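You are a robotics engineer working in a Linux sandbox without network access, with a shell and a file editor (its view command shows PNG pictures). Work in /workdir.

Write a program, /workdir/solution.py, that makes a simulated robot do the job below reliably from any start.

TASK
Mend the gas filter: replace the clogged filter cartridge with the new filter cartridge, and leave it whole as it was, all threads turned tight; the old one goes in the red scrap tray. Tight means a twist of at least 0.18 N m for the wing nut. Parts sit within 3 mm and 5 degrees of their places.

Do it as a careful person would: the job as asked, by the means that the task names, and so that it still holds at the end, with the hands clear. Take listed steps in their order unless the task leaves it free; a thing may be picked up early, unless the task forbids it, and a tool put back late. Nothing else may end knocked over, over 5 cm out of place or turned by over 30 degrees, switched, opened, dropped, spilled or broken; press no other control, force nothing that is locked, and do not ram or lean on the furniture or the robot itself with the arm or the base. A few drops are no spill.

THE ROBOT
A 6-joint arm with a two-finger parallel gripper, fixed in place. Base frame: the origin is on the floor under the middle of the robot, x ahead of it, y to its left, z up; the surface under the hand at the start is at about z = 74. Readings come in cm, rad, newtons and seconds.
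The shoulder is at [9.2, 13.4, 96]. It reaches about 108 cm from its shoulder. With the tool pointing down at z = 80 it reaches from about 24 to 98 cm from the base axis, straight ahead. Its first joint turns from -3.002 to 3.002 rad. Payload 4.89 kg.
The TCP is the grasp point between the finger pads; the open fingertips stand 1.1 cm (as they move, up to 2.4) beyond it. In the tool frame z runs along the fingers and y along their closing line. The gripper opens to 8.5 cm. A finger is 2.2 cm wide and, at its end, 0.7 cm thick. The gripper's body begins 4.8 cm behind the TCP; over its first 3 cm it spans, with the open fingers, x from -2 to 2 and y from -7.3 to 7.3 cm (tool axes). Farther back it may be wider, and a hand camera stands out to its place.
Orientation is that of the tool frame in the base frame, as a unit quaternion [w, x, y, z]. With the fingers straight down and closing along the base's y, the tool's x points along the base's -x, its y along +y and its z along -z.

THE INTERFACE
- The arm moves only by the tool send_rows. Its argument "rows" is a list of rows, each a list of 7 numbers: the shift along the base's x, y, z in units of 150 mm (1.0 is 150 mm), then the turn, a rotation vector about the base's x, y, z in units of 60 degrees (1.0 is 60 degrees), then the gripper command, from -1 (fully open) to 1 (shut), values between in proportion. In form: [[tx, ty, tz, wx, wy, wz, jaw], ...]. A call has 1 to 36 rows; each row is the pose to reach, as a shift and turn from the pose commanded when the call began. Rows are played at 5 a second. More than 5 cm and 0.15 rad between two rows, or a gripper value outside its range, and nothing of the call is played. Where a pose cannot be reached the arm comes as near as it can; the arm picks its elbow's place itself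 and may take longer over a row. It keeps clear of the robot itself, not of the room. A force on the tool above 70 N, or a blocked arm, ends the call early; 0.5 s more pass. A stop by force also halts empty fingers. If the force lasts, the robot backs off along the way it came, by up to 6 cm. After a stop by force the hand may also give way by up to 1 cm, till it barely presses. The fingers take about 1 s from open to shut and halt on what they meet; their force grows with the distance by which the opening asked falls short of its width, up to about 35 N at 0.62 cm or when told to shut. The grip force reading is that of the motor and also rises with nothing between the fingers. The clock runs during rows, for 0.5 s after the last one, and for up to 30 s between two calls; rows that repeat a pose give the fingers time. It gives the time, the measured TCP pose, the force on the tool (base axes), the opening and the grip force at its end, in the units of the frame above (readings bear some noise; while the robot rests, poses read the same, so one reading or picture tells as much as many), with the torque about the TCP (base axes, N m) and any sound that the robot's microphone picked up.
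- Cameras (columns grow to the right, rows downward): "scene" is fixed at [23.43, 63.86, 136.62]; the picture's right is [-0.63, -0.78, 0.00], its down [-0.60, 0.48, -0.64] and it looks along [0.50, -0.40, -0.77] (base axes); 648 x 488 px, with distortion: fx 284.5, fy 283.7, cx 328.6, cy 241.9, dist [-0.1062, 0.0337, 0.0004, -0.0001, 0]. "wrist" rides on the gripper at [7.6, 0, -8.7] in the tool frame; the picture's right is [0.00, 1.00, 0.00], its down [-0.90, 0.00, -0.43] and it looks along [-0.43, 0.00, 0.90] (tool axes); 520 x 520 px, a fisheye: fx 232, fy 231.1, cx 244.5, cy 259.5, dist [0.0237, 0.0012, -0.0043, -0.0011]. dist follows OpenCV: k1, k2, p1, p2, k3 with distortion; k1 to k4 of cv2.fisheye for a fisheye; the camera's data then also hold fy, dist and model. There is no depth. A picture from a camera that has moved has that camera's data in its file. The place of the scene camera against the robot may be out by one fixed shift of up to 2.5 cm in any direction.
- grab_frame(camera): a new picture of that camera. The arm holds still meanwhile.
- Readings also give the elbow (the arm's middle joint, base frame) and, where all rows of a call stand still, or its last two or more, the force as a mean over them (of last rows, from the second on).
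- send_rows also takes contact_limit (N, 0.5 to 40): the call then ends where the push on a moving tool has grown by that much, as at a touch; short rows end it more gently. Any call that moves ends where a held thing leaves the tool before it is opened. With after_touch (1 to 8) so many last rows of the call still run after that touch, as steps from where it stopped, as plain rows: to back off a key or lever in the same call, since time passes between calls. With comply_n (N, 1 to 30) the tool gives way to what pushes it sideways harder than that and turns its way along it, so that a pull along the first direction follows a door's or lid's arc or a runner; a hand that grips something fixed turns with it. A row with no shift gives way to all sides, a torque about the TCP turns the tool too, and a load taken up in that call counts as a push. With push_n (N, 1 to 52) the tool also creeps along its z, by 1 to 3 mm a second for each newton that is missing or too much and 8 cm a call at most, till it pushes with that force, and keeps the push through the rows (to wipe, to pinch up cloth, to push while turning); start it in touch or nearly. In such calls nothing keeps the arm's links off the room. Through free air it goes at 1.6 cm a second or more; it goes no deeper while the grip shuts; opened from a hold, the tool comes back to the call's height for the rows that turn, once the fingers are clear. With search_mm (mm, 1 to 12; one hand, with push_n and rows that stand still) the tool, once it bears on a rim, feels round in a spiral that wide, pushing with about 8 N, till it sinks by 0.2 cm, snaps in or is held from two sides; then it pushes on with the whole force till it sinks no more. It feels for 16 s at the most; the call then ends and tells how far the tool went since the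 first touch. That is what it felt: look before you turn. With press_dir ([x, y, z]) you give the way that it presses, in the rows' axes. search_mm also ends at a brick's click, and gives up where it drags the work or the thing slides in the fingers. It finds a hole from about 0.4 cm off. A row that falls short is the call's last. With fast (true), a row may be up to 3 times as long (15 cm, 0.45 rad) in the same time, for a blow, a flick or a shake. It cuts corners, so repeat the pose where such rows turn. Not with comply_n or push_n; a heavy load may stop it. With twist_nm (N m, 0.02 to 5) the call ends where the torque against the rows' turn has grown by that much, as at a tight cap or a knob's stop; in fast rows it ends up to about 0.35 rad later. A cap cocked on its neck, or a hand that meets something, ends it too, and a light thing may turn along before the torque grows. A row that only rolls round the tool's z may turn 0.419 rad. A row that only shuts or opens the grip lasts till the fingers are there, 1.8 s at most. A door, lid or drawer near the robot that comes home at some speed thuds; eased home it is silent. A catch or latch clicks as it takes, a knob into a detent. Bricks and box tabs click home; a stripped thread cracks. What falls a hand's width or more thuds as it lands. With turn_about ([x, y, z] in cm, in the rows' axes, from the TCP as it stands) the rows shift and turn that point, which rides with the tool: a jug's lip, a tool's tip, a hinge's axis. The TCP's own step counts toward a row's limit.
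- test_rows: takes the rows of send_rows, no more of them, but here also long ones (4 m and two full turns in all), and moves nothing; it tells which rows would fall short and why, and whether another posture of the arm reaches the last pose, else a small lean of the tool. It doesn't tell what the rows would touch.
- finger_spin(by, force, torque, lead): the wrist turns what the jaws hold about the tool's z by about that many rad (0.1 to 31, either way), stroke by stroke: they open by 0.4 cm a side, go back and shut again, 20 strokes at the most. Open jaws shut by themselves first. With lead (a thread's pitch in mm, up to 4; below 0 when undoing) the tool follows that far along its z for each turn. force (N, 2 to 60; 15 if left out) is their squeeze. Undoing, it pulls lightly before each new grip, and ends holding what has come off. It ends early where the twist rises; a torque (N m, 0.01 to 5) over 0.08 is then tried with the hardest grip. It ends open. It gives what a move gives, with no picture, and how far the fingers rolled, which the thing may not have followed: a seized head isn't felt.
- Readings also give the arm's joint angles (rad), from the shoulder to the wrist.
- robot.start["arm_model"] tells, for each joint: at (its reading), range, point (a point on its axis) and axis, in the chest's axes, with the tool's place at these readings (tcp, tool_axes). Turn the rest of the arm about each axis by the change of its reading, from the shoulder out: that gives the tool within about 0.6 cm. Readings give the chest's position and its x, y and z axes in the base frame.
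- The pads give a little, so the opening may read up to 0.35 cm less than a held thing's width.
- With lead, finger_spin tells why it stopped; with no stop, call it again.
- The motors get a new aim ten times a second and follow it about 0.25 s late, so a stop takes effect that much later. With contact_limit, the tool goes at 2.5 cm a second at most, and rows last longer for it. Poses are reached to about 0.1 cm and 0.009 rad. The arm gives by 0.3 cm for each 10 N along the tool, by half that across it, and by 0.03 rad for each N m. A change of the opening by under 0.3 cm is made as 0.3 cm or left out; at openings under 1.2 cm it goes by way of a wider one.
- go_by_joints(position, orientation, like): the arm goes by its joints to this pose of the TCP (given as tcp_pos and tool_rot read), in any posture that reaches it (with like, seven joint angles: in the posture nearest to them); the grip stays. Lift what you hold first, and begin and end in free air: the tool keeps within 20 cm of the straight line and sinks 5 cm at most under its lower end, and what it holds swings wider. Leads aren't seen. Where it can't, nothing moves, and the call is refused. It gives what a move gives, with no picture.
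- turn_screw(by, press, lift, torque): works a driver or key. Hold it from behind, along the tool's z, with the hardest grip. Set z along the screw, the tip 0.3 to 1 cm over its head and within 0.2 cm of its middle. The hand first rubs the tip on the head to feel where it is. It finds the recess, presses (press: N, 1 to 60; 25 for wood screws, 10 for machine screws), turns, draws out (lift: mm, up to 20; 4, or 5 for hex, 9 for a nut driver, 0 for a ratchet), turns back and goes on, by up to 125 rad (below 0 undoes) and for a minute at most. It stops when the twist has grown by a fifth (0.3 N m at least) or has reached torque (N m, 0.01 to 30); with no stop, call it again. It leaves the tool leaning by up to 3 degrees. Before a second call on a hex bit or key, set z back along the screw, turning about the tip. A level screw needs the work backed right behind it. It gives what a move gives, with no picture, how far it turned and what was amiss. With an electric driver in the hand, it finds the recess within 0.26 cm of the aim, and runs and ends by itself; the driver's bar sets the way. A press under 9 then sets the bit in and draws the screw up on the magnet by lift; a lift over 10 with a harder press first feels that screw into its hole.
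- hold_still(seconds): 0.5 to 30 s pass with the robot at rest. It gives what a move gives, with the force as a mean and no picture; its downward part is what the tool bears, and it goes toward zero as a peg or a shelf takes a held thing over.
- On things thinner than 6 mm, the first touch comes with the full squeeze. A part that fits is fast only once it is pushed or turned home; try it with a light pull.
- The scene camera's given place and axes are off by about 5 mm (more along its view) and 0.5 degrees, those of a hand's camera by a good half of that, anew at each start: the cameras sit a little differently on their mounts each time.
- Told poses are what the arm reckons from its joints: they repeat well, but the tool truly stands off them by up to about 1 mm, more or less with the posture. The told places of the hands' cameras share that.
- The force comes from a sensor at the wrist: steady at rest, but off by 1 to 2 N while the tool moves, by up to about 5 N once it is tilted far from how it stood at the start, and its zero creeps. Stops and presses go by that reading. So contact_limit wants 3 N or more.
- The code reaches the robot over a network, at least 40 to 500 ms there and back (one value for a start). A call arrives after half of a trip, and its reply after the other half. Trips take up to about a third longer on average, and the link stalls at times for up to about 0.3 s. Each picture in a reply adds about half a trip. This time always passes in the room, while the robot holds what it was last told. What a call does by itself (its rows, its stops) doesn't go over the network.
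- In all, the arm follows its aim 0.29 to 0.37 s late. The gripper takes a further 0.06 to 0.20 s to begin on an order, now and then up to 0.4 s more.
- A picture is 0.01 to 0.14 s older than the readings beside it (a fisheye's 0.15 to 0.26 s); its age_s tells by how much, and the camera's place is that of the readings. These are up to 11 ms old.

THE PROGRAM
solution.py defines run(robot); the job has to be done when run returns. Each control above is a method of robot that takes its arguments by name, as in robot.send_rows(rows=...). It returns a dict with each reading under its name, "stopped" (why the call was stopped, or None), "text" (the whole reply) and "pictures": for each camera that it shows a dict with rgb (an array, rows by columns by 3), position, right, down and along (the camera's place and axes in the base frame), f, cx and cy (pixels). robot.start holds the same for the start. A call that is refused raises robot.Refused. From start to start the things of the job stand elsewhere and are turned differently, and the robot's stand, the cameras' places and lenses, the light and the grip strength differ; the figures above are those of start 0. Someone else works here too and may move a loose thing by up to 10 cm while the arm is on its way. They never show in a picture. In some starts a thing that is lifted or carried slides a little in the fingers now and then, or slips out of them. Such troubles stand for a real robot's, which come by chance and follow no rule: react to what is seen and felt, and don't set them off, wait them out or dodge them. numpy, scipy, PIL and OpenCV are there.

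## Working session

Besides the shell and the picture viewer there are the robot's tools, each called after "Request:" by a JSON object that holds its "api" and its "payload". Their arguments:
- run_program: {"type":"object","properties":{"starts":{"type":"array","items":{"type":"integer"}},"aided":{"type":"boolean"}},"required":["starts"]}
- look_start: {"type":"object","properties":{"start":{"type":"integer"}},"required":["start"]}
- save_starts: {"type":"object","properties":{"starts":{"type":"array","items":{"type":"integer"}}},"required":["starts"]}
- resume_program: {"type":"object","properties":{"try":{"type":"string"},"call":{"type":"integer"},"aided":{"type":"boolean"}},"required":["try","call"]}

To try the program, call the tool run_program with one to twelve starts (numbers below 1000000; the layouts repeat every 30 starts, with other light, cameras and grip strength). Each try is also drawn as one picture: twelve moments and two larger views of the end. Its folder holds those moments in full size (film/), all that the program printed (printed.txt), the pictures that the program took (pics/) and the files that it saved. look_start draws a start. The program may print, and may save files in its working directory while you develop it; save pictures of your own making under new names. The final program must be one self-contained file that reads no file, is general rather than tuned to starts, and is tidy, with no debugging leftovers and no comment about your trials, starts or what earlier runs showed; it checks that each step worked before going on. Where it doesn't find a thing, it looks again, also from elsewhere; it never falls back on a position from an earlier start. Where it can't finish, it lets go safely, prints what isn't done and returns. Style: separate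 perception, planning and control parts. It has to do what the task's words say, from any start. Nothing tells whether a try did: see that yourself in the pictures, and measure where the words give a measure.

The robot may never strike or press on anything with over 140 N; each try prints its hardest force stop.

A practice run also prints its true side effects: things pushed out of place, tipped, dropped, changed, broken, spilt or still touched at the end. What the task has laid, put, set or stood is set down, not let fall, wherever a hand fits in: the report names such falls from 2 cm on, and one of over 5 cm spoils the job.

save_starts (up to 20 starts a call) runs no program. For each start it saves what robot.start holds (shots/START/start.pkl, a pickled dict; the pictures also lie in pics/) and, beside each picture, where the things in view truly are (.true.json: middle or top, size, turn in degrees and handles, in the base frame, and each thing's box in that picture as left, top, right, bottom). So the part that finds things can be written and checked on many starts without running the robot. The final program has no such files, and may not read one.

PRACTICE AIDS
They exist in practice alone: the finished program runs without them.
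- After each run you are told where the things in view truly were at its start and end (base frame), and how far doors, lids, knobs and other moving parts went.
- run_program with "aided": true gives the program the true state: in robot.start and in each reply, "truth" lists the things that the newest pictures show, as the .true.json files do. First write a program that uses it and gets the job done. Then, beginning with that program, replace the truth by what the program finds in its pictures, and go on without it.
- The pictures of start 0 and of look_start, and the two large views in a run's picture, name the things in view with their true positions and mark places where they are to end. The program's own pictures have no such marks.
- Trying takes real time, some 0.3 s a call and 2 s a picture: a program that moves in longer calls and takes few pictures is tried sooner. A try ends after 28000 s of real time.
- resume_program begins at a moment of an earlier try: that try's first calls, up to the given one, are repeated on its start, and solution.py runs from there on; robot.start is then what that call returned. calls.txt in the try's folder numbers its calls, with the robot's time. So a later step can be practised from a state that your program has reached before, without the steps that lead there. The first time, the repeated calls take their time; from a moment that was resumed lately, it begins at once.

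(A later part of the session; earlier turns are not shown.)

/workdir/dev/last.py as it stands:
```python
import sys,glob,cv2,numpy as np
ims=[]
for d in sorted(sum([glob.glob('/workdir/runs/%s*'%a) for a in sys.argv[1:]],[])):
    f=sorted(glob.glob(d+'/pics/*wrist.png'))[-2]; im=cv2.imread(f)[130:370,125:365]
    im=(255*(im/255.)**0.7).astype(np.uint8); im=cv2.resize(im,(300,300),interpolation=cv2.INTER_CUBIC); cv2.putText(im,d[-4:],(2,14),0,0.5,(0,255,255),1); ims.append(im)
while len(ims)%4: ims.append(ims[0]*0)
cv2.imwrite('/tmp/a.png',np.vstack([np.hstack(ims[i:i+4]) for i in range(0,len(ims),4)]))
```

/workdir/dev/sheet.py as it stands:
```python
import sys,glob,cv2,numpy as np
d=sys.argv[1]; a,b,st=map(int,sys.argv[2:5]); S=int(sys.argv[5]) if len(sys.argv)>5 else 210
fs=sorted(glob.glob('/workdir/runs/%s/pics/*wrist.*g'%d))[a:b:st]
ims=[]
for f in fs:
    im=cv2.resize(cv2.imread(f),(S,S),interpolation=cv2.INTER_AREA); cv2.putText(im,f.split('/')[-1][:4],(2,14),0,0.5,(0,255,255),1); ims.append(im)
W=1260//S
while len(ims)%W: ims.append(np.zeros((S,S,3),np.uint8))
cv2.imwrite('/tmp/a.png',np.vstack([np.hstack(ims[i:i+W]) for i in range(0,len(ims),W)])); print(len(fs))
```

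Request:
{"api": "run_program", "payload": {"starts": [1045,1074,1075,1076,1077,1078,1079,1080,1081,1082,1083]}}

```text
start 1045: the program ran to its end; ended at 773 s after 386 calls; force stops 0; side effects: none; picture: runs/059_start1045/film.png
truly, at the start (base frame, cm): new filter cartridge middle [71.7, 63.1, 76.2], turned -56.0 degrees; filter bowl middle [54.5, 45.0, 81.3], turned -90.0 degrees; wing nut middle [54.5, 45.0, 85.4], turned -90.0 degrees; scrap top [53.3, 16.8, 74.4], turned -120.0 degrees
truly, at the end (base frame, cm): filter bowl middle [54.5, 45.1, 81.3], turned -85.0 degrees; wing nut middle [54.5, 45.0, 85.4], turned 75.0 degrees; clogged filter cartridge middle [53.6, 17.0, 76.6], turned -135.0 degrees; scrap top [53.3, 16.8, 74.4], turned -120.0 degrees; red scrap tray middle [53.3, 16.8, 75.5], turned -120.0 degrees; filter leaflet middle [79.1, 32.2, 87.3], turned -81.0 degrees
The filter is mended.

start 1074: the program ran to its end; ended at 645 s after 319 calls; force stops 0; side effects: none; picture: runs/059_start1074/film.png
truly, at the start (base frame, cm): new filter cartridge middle [45.9, 56.6, 76.2], turned 54.0 degrees; filter bowl middle [54.5, 50.0, 81.3], turned -90.0 degrees; wing nut middle [54.5, 50.0, 85.4], turned -90.0 degrees; scrap top [56.6, 26.8, 74.4], turned -82.0 degrees; red scrap tray middle [56.6, 26.8, 75.5], turned -82.0 degrees; ear defenders middle [90.0, -2.0, 78.1], turned -60.0 degrees
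truly, at the end (base frame, cm): filter bowl middle [54.5, 50.0, 81.3], turned -90.0 degrees; wing nut middle [54.5, 50.0, 85.4], turned -99.0 degrees; clogged filter cartridge middle [57.1, 27.0, 76.6], turned -105.0 degrees; scrap top [56.6, 26.8, 74.4], turned -82.0 degrees; red scrap tray middle [56.6, 26.8, 75.5], turned -82.0 degrees; filter leaflet middle [79.4, 52.0, 87.3], turned -78.0 degrees
The filter is mended.

start 1075: the program ran to its end; ended at 697 s after 375 calls; force stops 0; side effects: none; picture: runs/059_start1075/film.png
truly, at the start (base frame, cm): new filter cartridge middle [71.7, 63.1, 76.2], turned -56.0 degrees; filter bowl middle [54.5, 45.0, 81.3], turned -90.0 degrees; wing nut middle [54.5, 45.0, 85.4], turned -90.0 degrees; scrap top [53.3, 16.8, 74.4], turned -120.0 degrees; red scrap tray middle [53.3, 16.8, 75.5], turned -120.0 degrees
truly, at the end (base frame, cm): filter bowl middle [54.5, 45.0, 81.3], turned -93.0 degrees; wing nut middle [54.5, 45.0, 85.4], turned -99.0 degrees; clogged filter cartridge middle [53.1, 16.5, 76.6], turned -136.0 degrees; scrap top [53.3, 16.8, 74.4], turned -120.0 degrees; red scrap tray middle [53.3, 16.8, 75.5], turned -120.0 degrees; filter leaflet middle [79.1, 32.2, 87.3], turned -81.0 degrees
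The filter is mended.

start 1076: the program ran to its end; ended at 610 s after 322 calls; force stops 0; side effects: none; picture: runs/059_start1076/film.png
truly, at the start (base frame, cm): new filter cartridge middle [60.8, 74.5, 76.2], turned -171.0 degrees; filter bowl middle [54.5, 50.0, 81.3], turned -90.0 degrees; wing nut middle [54.5, 50.0, 85.4], turned -90.0 degrees; scrap top [53.3, 23.7, 74.4], turned -58.0 degrees
truly, at the end (base frame, cm): filter bowl middle [54.5, 50.0, 81.3], turned -77.0 degrees; wing nut middle [54.5, 50.0, 85.4], turned -99.0 degrees; clogged filter cartridge middle [53.5, 23.6, 76.6], turned -89.0 degrees; scrap top [53.3, 23.7, 74.4], turned -58.0 degrees; red scrap tray middle [53.3, 23.7, 75.5], turned -58.0 degrees; filter leaflet middle [82.8, 43.8, 87.3], turned -97.0 degrees
The filter is mended.

start 1077: the program ran to its end; ended at 590 s after 329 calls; force stops 0; side effects: none; picture: runs/059_start1077/film.png
truly, at the start (base frame, cm): new filter cartridge middle [66.2, 75.1, 76.2], turned -14.0 degrees; filter bowl middle [64.5, 50.0, 81.3], turned -90.0 degrees; wing nut middle [64.5, 50.0, 85.4], turned -90.0 degrees; scrap top [59.8, 22.5, 74.4], turned -101.0 degrees
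truly, at the end (base frame, cm): filter bowl middle [64.5, 50.0, 81.3], turned -89.0 degrees; wing nut middle [64.5, 50.0, 85.4], turned 78.0 degrees; clogged filter cartridge middle [59.9, 22.6, 76.6], turned -120.0 degrees; scrap top [59.8, 22.5, 74.4], turned -101.0 degrees; red scrap tray middle [59.8, 22.5, 75.5], turned -101.0 degrees; filter leaflet middle [88.6, 44.2, 87.3], turned -109.0 degrees
The filter is mended.

start 1078: the program ran to its end; ended at 664 s after 344 calls; force stops 0; side effects: none; picture: runs/059_start1078/film.png
truly, at the start (base frame, cm): new filter cartridge middle [65.8, -29.0, 76.2], turned -141.0 degrees; filter bowl middle [54.5, -30.0, 81.3], turned -90.0 degrees; wing nut middle [54.5, -30.0, 85.4], turned -90.0 degrees; scrap top [60.6, -52.3, 74.4], turned -65.0 degrees
truly, at the end (base frame, cm): filter bowl middle [54.5, -30.0, 81.3], turned -104.0 degrees; wing nut middle [54.5, -30.0, 85.4], turned 82.0 degrees; clogged filter cartridge middle [60.5, -52.0, 76.6], turned -60.0 degrees; scrap top [60.6, -52.3, 74.4], turned -65.0 degrees; red scrap tray middle [60.6, -52.3, 75.5], turned -65.0 degrees; filter leaflet middle [83.8, -31.2, 87.3], turned -82.0 degrees
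The filter is mended.

start 1079: the program ran to its end; ended at 744 s after 369 calls; force stops 0; side effects: none; picture: runs/059_start1079/film.png
truly, at the start (base frame, cm): new filter cartridge middle [54.4, 68.3, 76.2], turned -161.0 degrees; filter bowl middle [59.5, 55.0, 81.3], turned -90.0 degrees; wing nut middle [59.5, 55.0, 85.4], turned -90.0 degrees; scrap top [47.4, 40.6, 74.4], turned -95.0 degrees
truly, at the end (base frame, cm): filter bowl middle [59.5, 55.0, 81.3], turned -58.0 degrees; wing nut middle [59.5, 55.0, 85.4], turned 80.0 degrees; clogged filter cartridge middle [47.5, 40.6, 76.6], turned -105.0 degrees; scrap top [47.4, 40.6, 74.4], turned -95.0 degrees; red scrap tray middle [47.4, 40.6, 75.5], turned -95.0 degrees
The filter is mended.

start 1080: the program ran to its end; ended at 764 s after 349 calls; force stops 0; side effects: none; picture: runs/059_start1080/film.png
truly, at the start (base frame, cm): new filter cartridge middle [35.7, 69.8, 76.2], turned 162.0 degrees; filter bowl middle [54.5, 50.0, 81.3], turned -90.0 degrees; wing nut middle [54.5, 50.0, 85.4], turned -90.0 degrees; scrap top [53.9, 34.8, 74.4], turned -90.0 degrees; red scrap tray middle [53.9, 34.8, 75.5], turned -90.0 degrees
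truly, at the end (base frame, cm): filter bowl middle [54.5, 50.0, 81.3], turned -94.0 degrees; wing nut middle [54.5, 50.0, 85.4], turned 79.0 degrees; clogged filter cartridge middle [54.0, 34.5, 76.6], turned -105.0 degrees; scrap top [53.9, 34.8, 74.4], turned -90.0 degrees; red scrap tray middle [53.9, 34.8, 75.5], turned -90.0 degrees; filter leaflet middle [76.2, 52.5, 87.3], turned -79.0 degrees
The filter is mended.

start 1081: the program ran to its end; ended at 618 s after 324 calls; force stops 0; side effects: none; picture: runs/059_start1081/film.png
truly, at the start (base frame, cm): new filter cartridge middle [72.6, 5.9, 76.2], turned -1.0 degrees; filter bowl middle [69.5, -15.0, 81.3], turned -90.0 degrees; wing nut middle [69.5, -15.0, 85.4], turned -90.0 degrees; scrap top [69.0, -35.6, 74.4], turned -73.0 degrees
truly, at the end (base frame, cm): filter bowl middle [69.5, -14.9, 81.3], turned -103.0 degrees; wing nut middle [69.5, -15.0, 85.4], turned -98.0 degrees; clogged filter cartridge middle [69.1, -35.6, 76.6], turned -90.0 degrees; scrap top [69.0, -35.6, 74.4], turned -73.0 degrees; red scrap tray middle [69.0, -35.6, 75.5], turned -73.0 degrees; filter leaflet middle [97.5, -27.4, 87.3], turned -100.0 degrees
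The filter is mended.

start 1082: the program ran to its end; ended at 635 s after 328 calls; force stops 0; side effects: none; picture: runs/059_start1082/film.png
truly, at the start (base frame, cm): new filter cartridge middle [67.9, 55.4, 76.2], turned -106.0 degrees; filter bowl middle [59.5, 50.0, 81.3], turned -90.0 degrees; wing nut middle [59.5, 50.0, 85.4], turned -90.0 degrees; scrap top [54.9, 23.9, 74.4], turned -55.0 degrees
truly, at the end (base frame, cm): filter bowl middle [59.5, 50.0, 81.3], turned -78.0 degrees; wing nut middle [59.5, 50.0, 85.4], turned 80.0 degrees; clogged filter cartridge middle [55.5, 23.5, 76.6], turned -90.0 degrees; scrap top [54.9, 23.9, 74.4], turned -55.0 degrees; red scrap tray middle [54.9, 23.9, 75.5], turned -55.0 degrees; filter leaflet middle [84.4, 51.1, 87.3], turned -82.0 degrees
The filter is mended.

start 1083: the program ran to its end; ended at 667 s after 330 calls; force stops 0; side effects: none; picture: runs/059_start1083/film.png
truly, at the start (base frame, cm): new filter cartridge middle [61.2, 56.8, 76.2], turned 87.0 degrees; filter bowl middle [54.5, 45.0, 81.3], turned -90.0 degrees; wing nut middle [54.5, 45.0, 85.4], turned -90.0 degrees; scrap top [58.8, 18.6, 74.4], turned -107.0 degrees
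truly, at the end (base frame, cm): filter bowl middle [54.5, 45.0, 81.3], turned -83.0 degrees; wing nut middle [54.5, 45.0, 85.4], turned 76.0 degrees; clogged filter cartridge middle [59.1, 18.9, 76.6], turned -120.0 degrees; scrap top [58.8, 18.6, 74.4], turned -107.0 degrees; red scrap tray middle [58.8, 18.6, 75.5], turned -107.0 degrees; ear defenders middle [90.0, -7.0, 78.1], turned -60.0 degrees
The filter is mended.
```

```bash
cd /workdir && python dev/last.py 059 && cp /tmp/a.png /tmp/last59.png; for s in 1045 1075 1078 1079 1080; do python dev/sheet.py 059_start$s 8 200 1 126; cp /tmp/a.png /tmp/s_$s.png; done; for d in runs/059_*; do echo "$d calls $(wc -l < $d/calls.txt) wrist $(ls $d/pics/*wrist.png | wc -l)"; done
```

```text
64
67
53
59
53
runs/059_start1045 calls 386 wrist 72
runs/059_start1074 calls 319 wrist 52
runs/059_start1075 calls 375 wrist 75
runs/059_start1076 calls 322 wrist 53
runs/059_start1077 calls 329 wrist 53
runs/059_start1078 calls 344 wrist 61
runs/059_start1079 calls 369 wrist 67
runs/059_start1080 calls 349 wrist 61
runs/059_start1081 calls 324 wrist 54
runs/059_start1082 calls 328 wrist 53
runs/059_start1083 calls 330 wrist 52
```

View /tmp/last59.png

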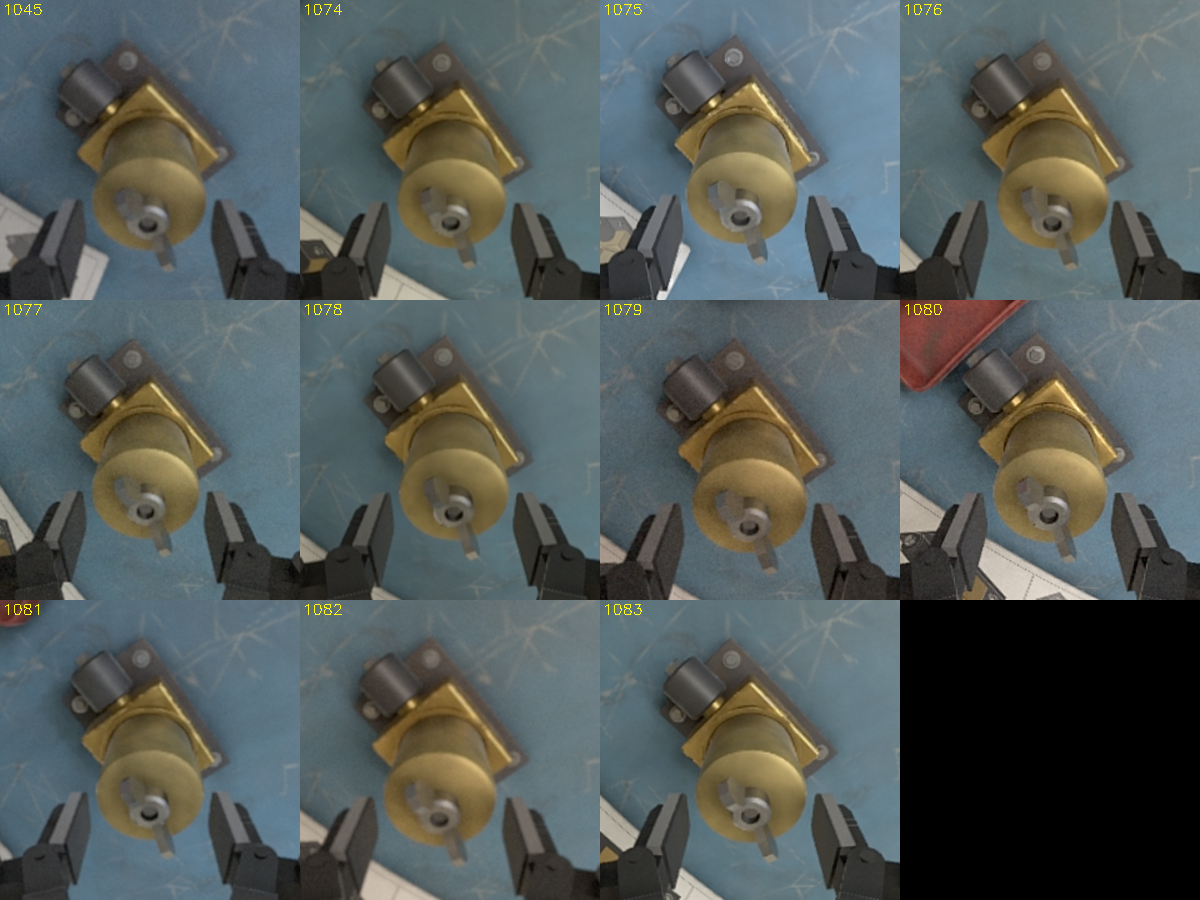

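View /tmp/s_1045.png

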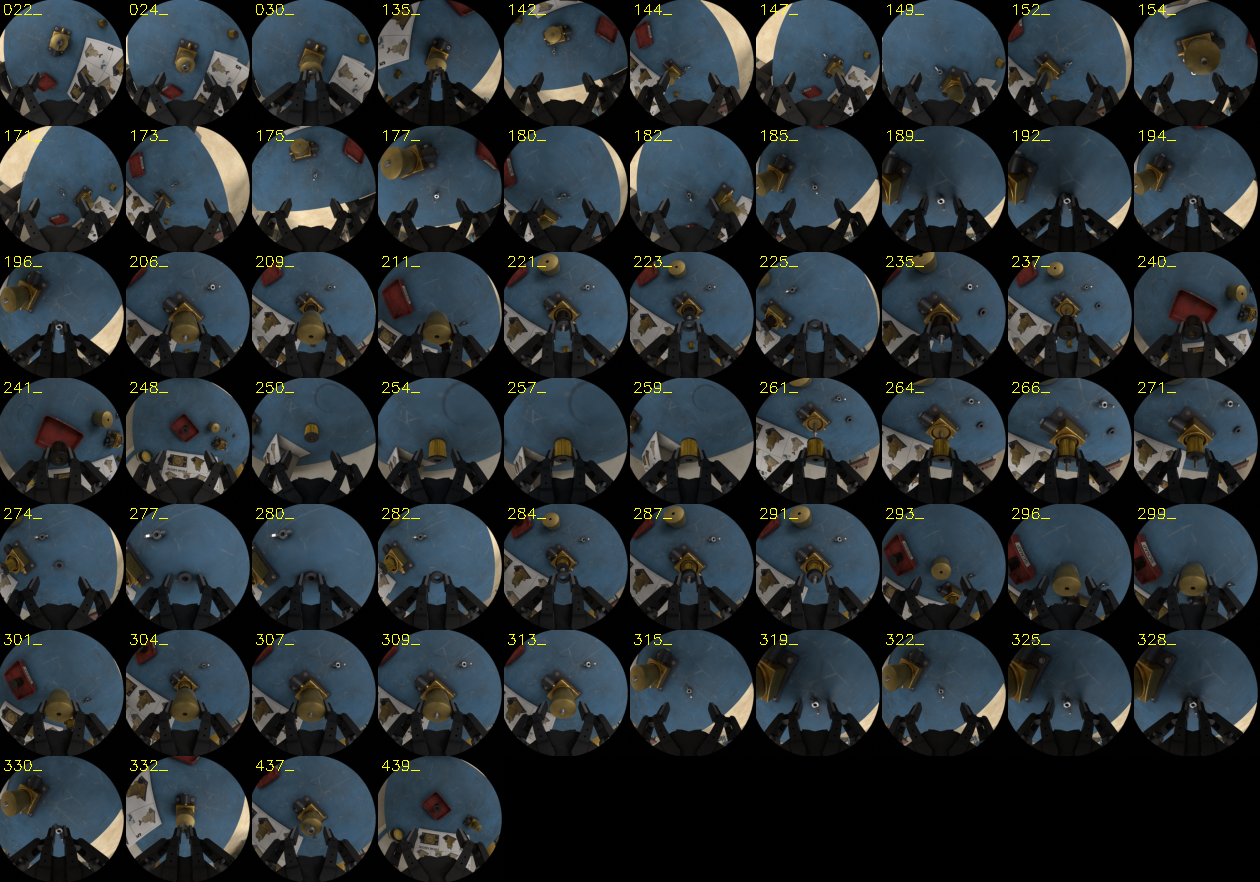

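View /tmp/s_1075.png

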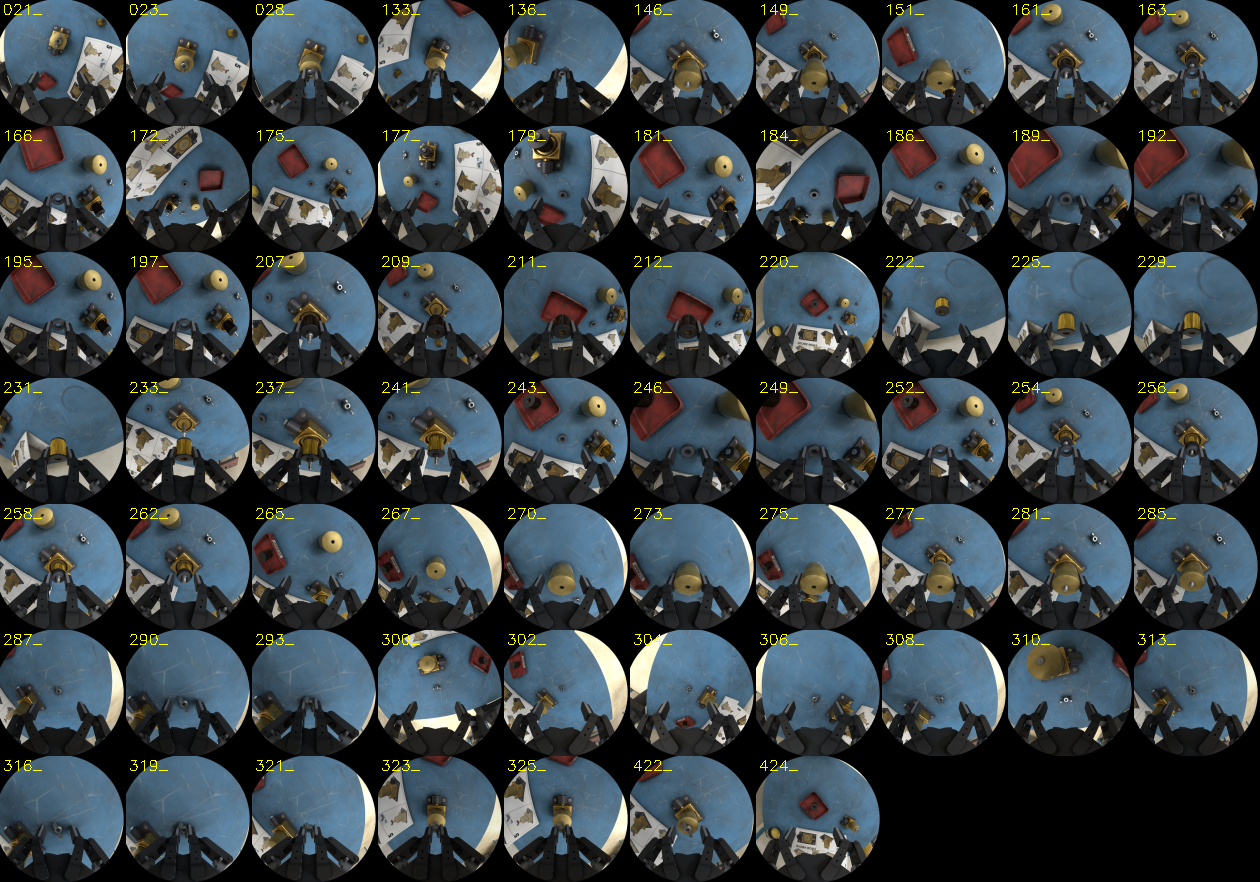

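View /tmp/s_1078.png

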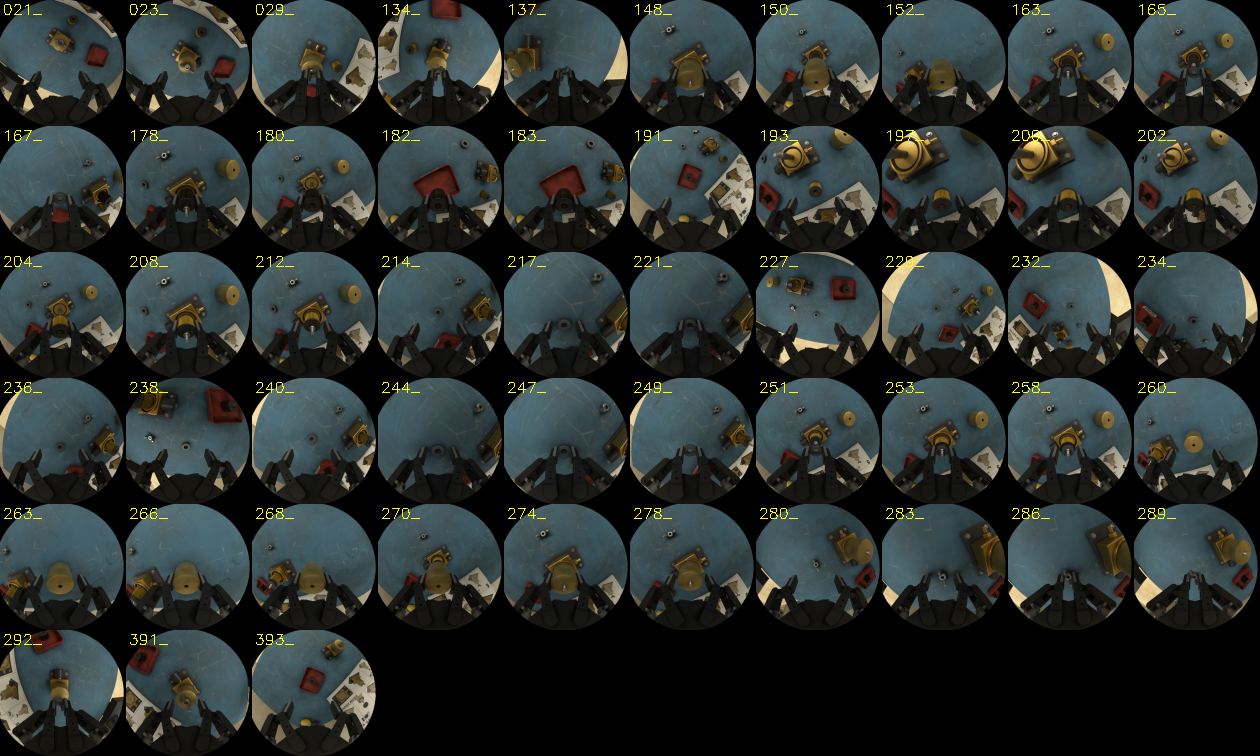

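View /tmp/s_1079.png

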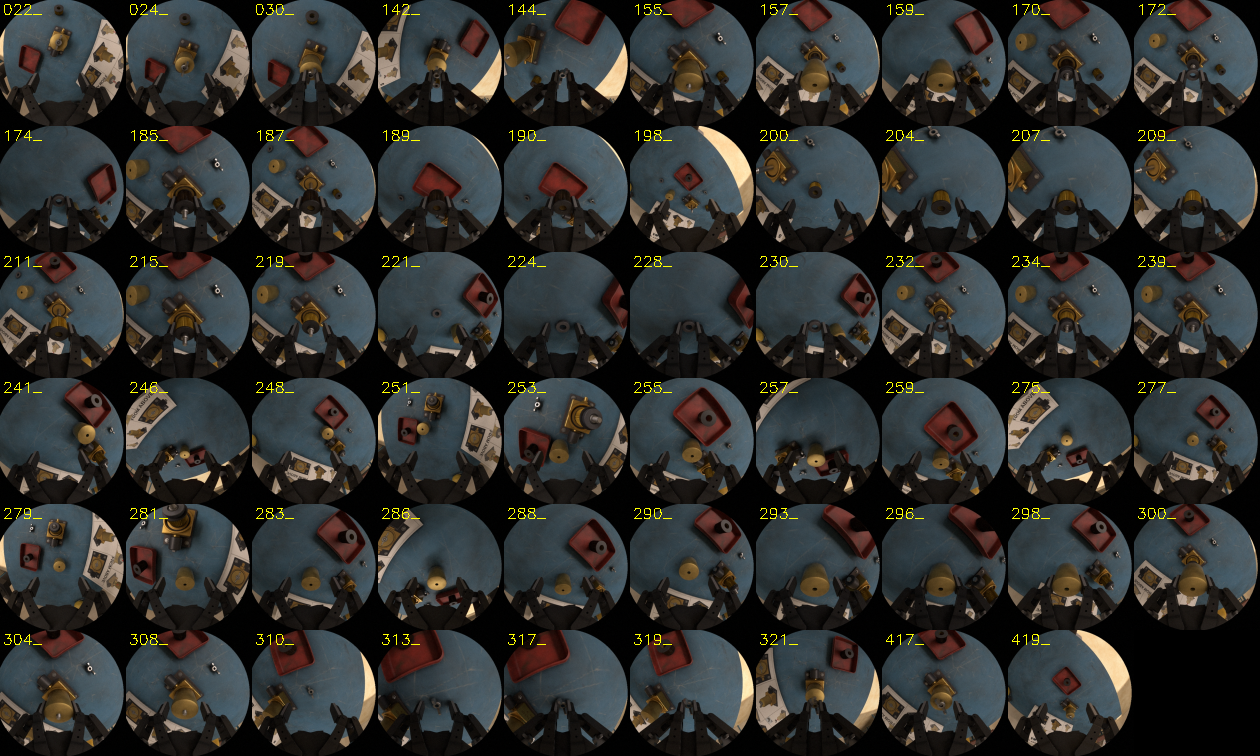

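View /tmp/s_1080.png

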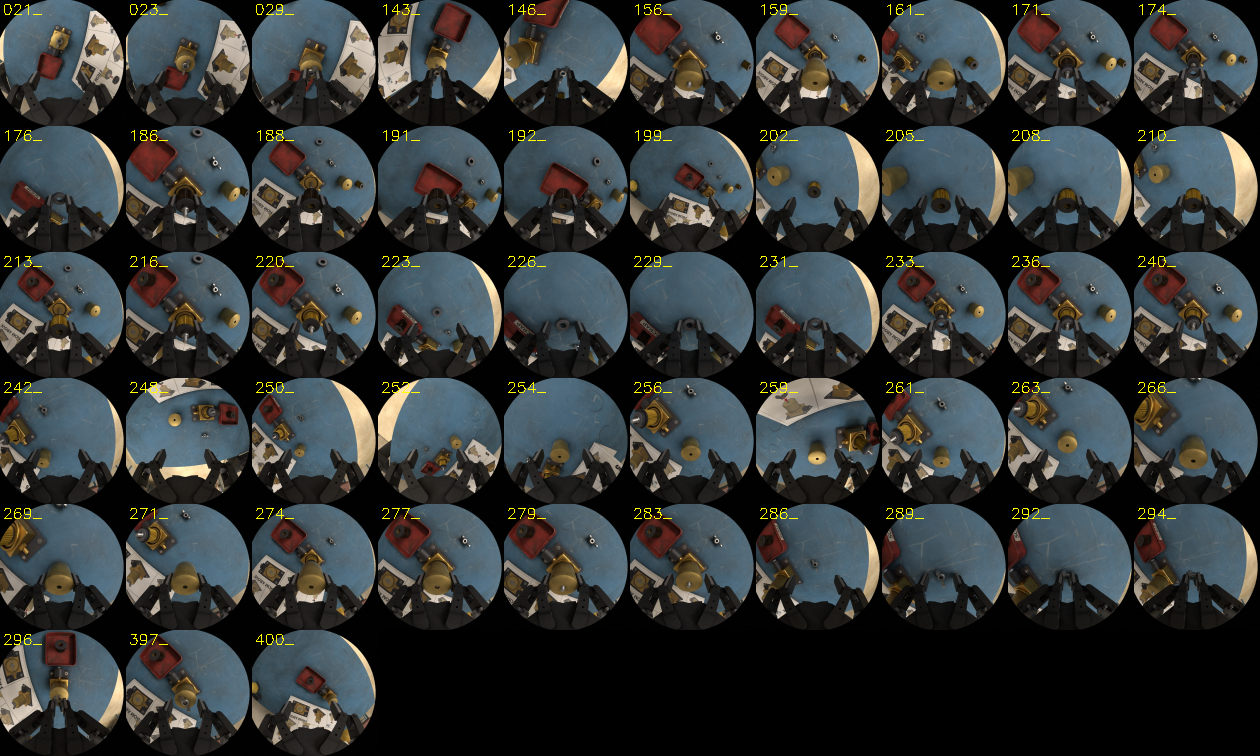

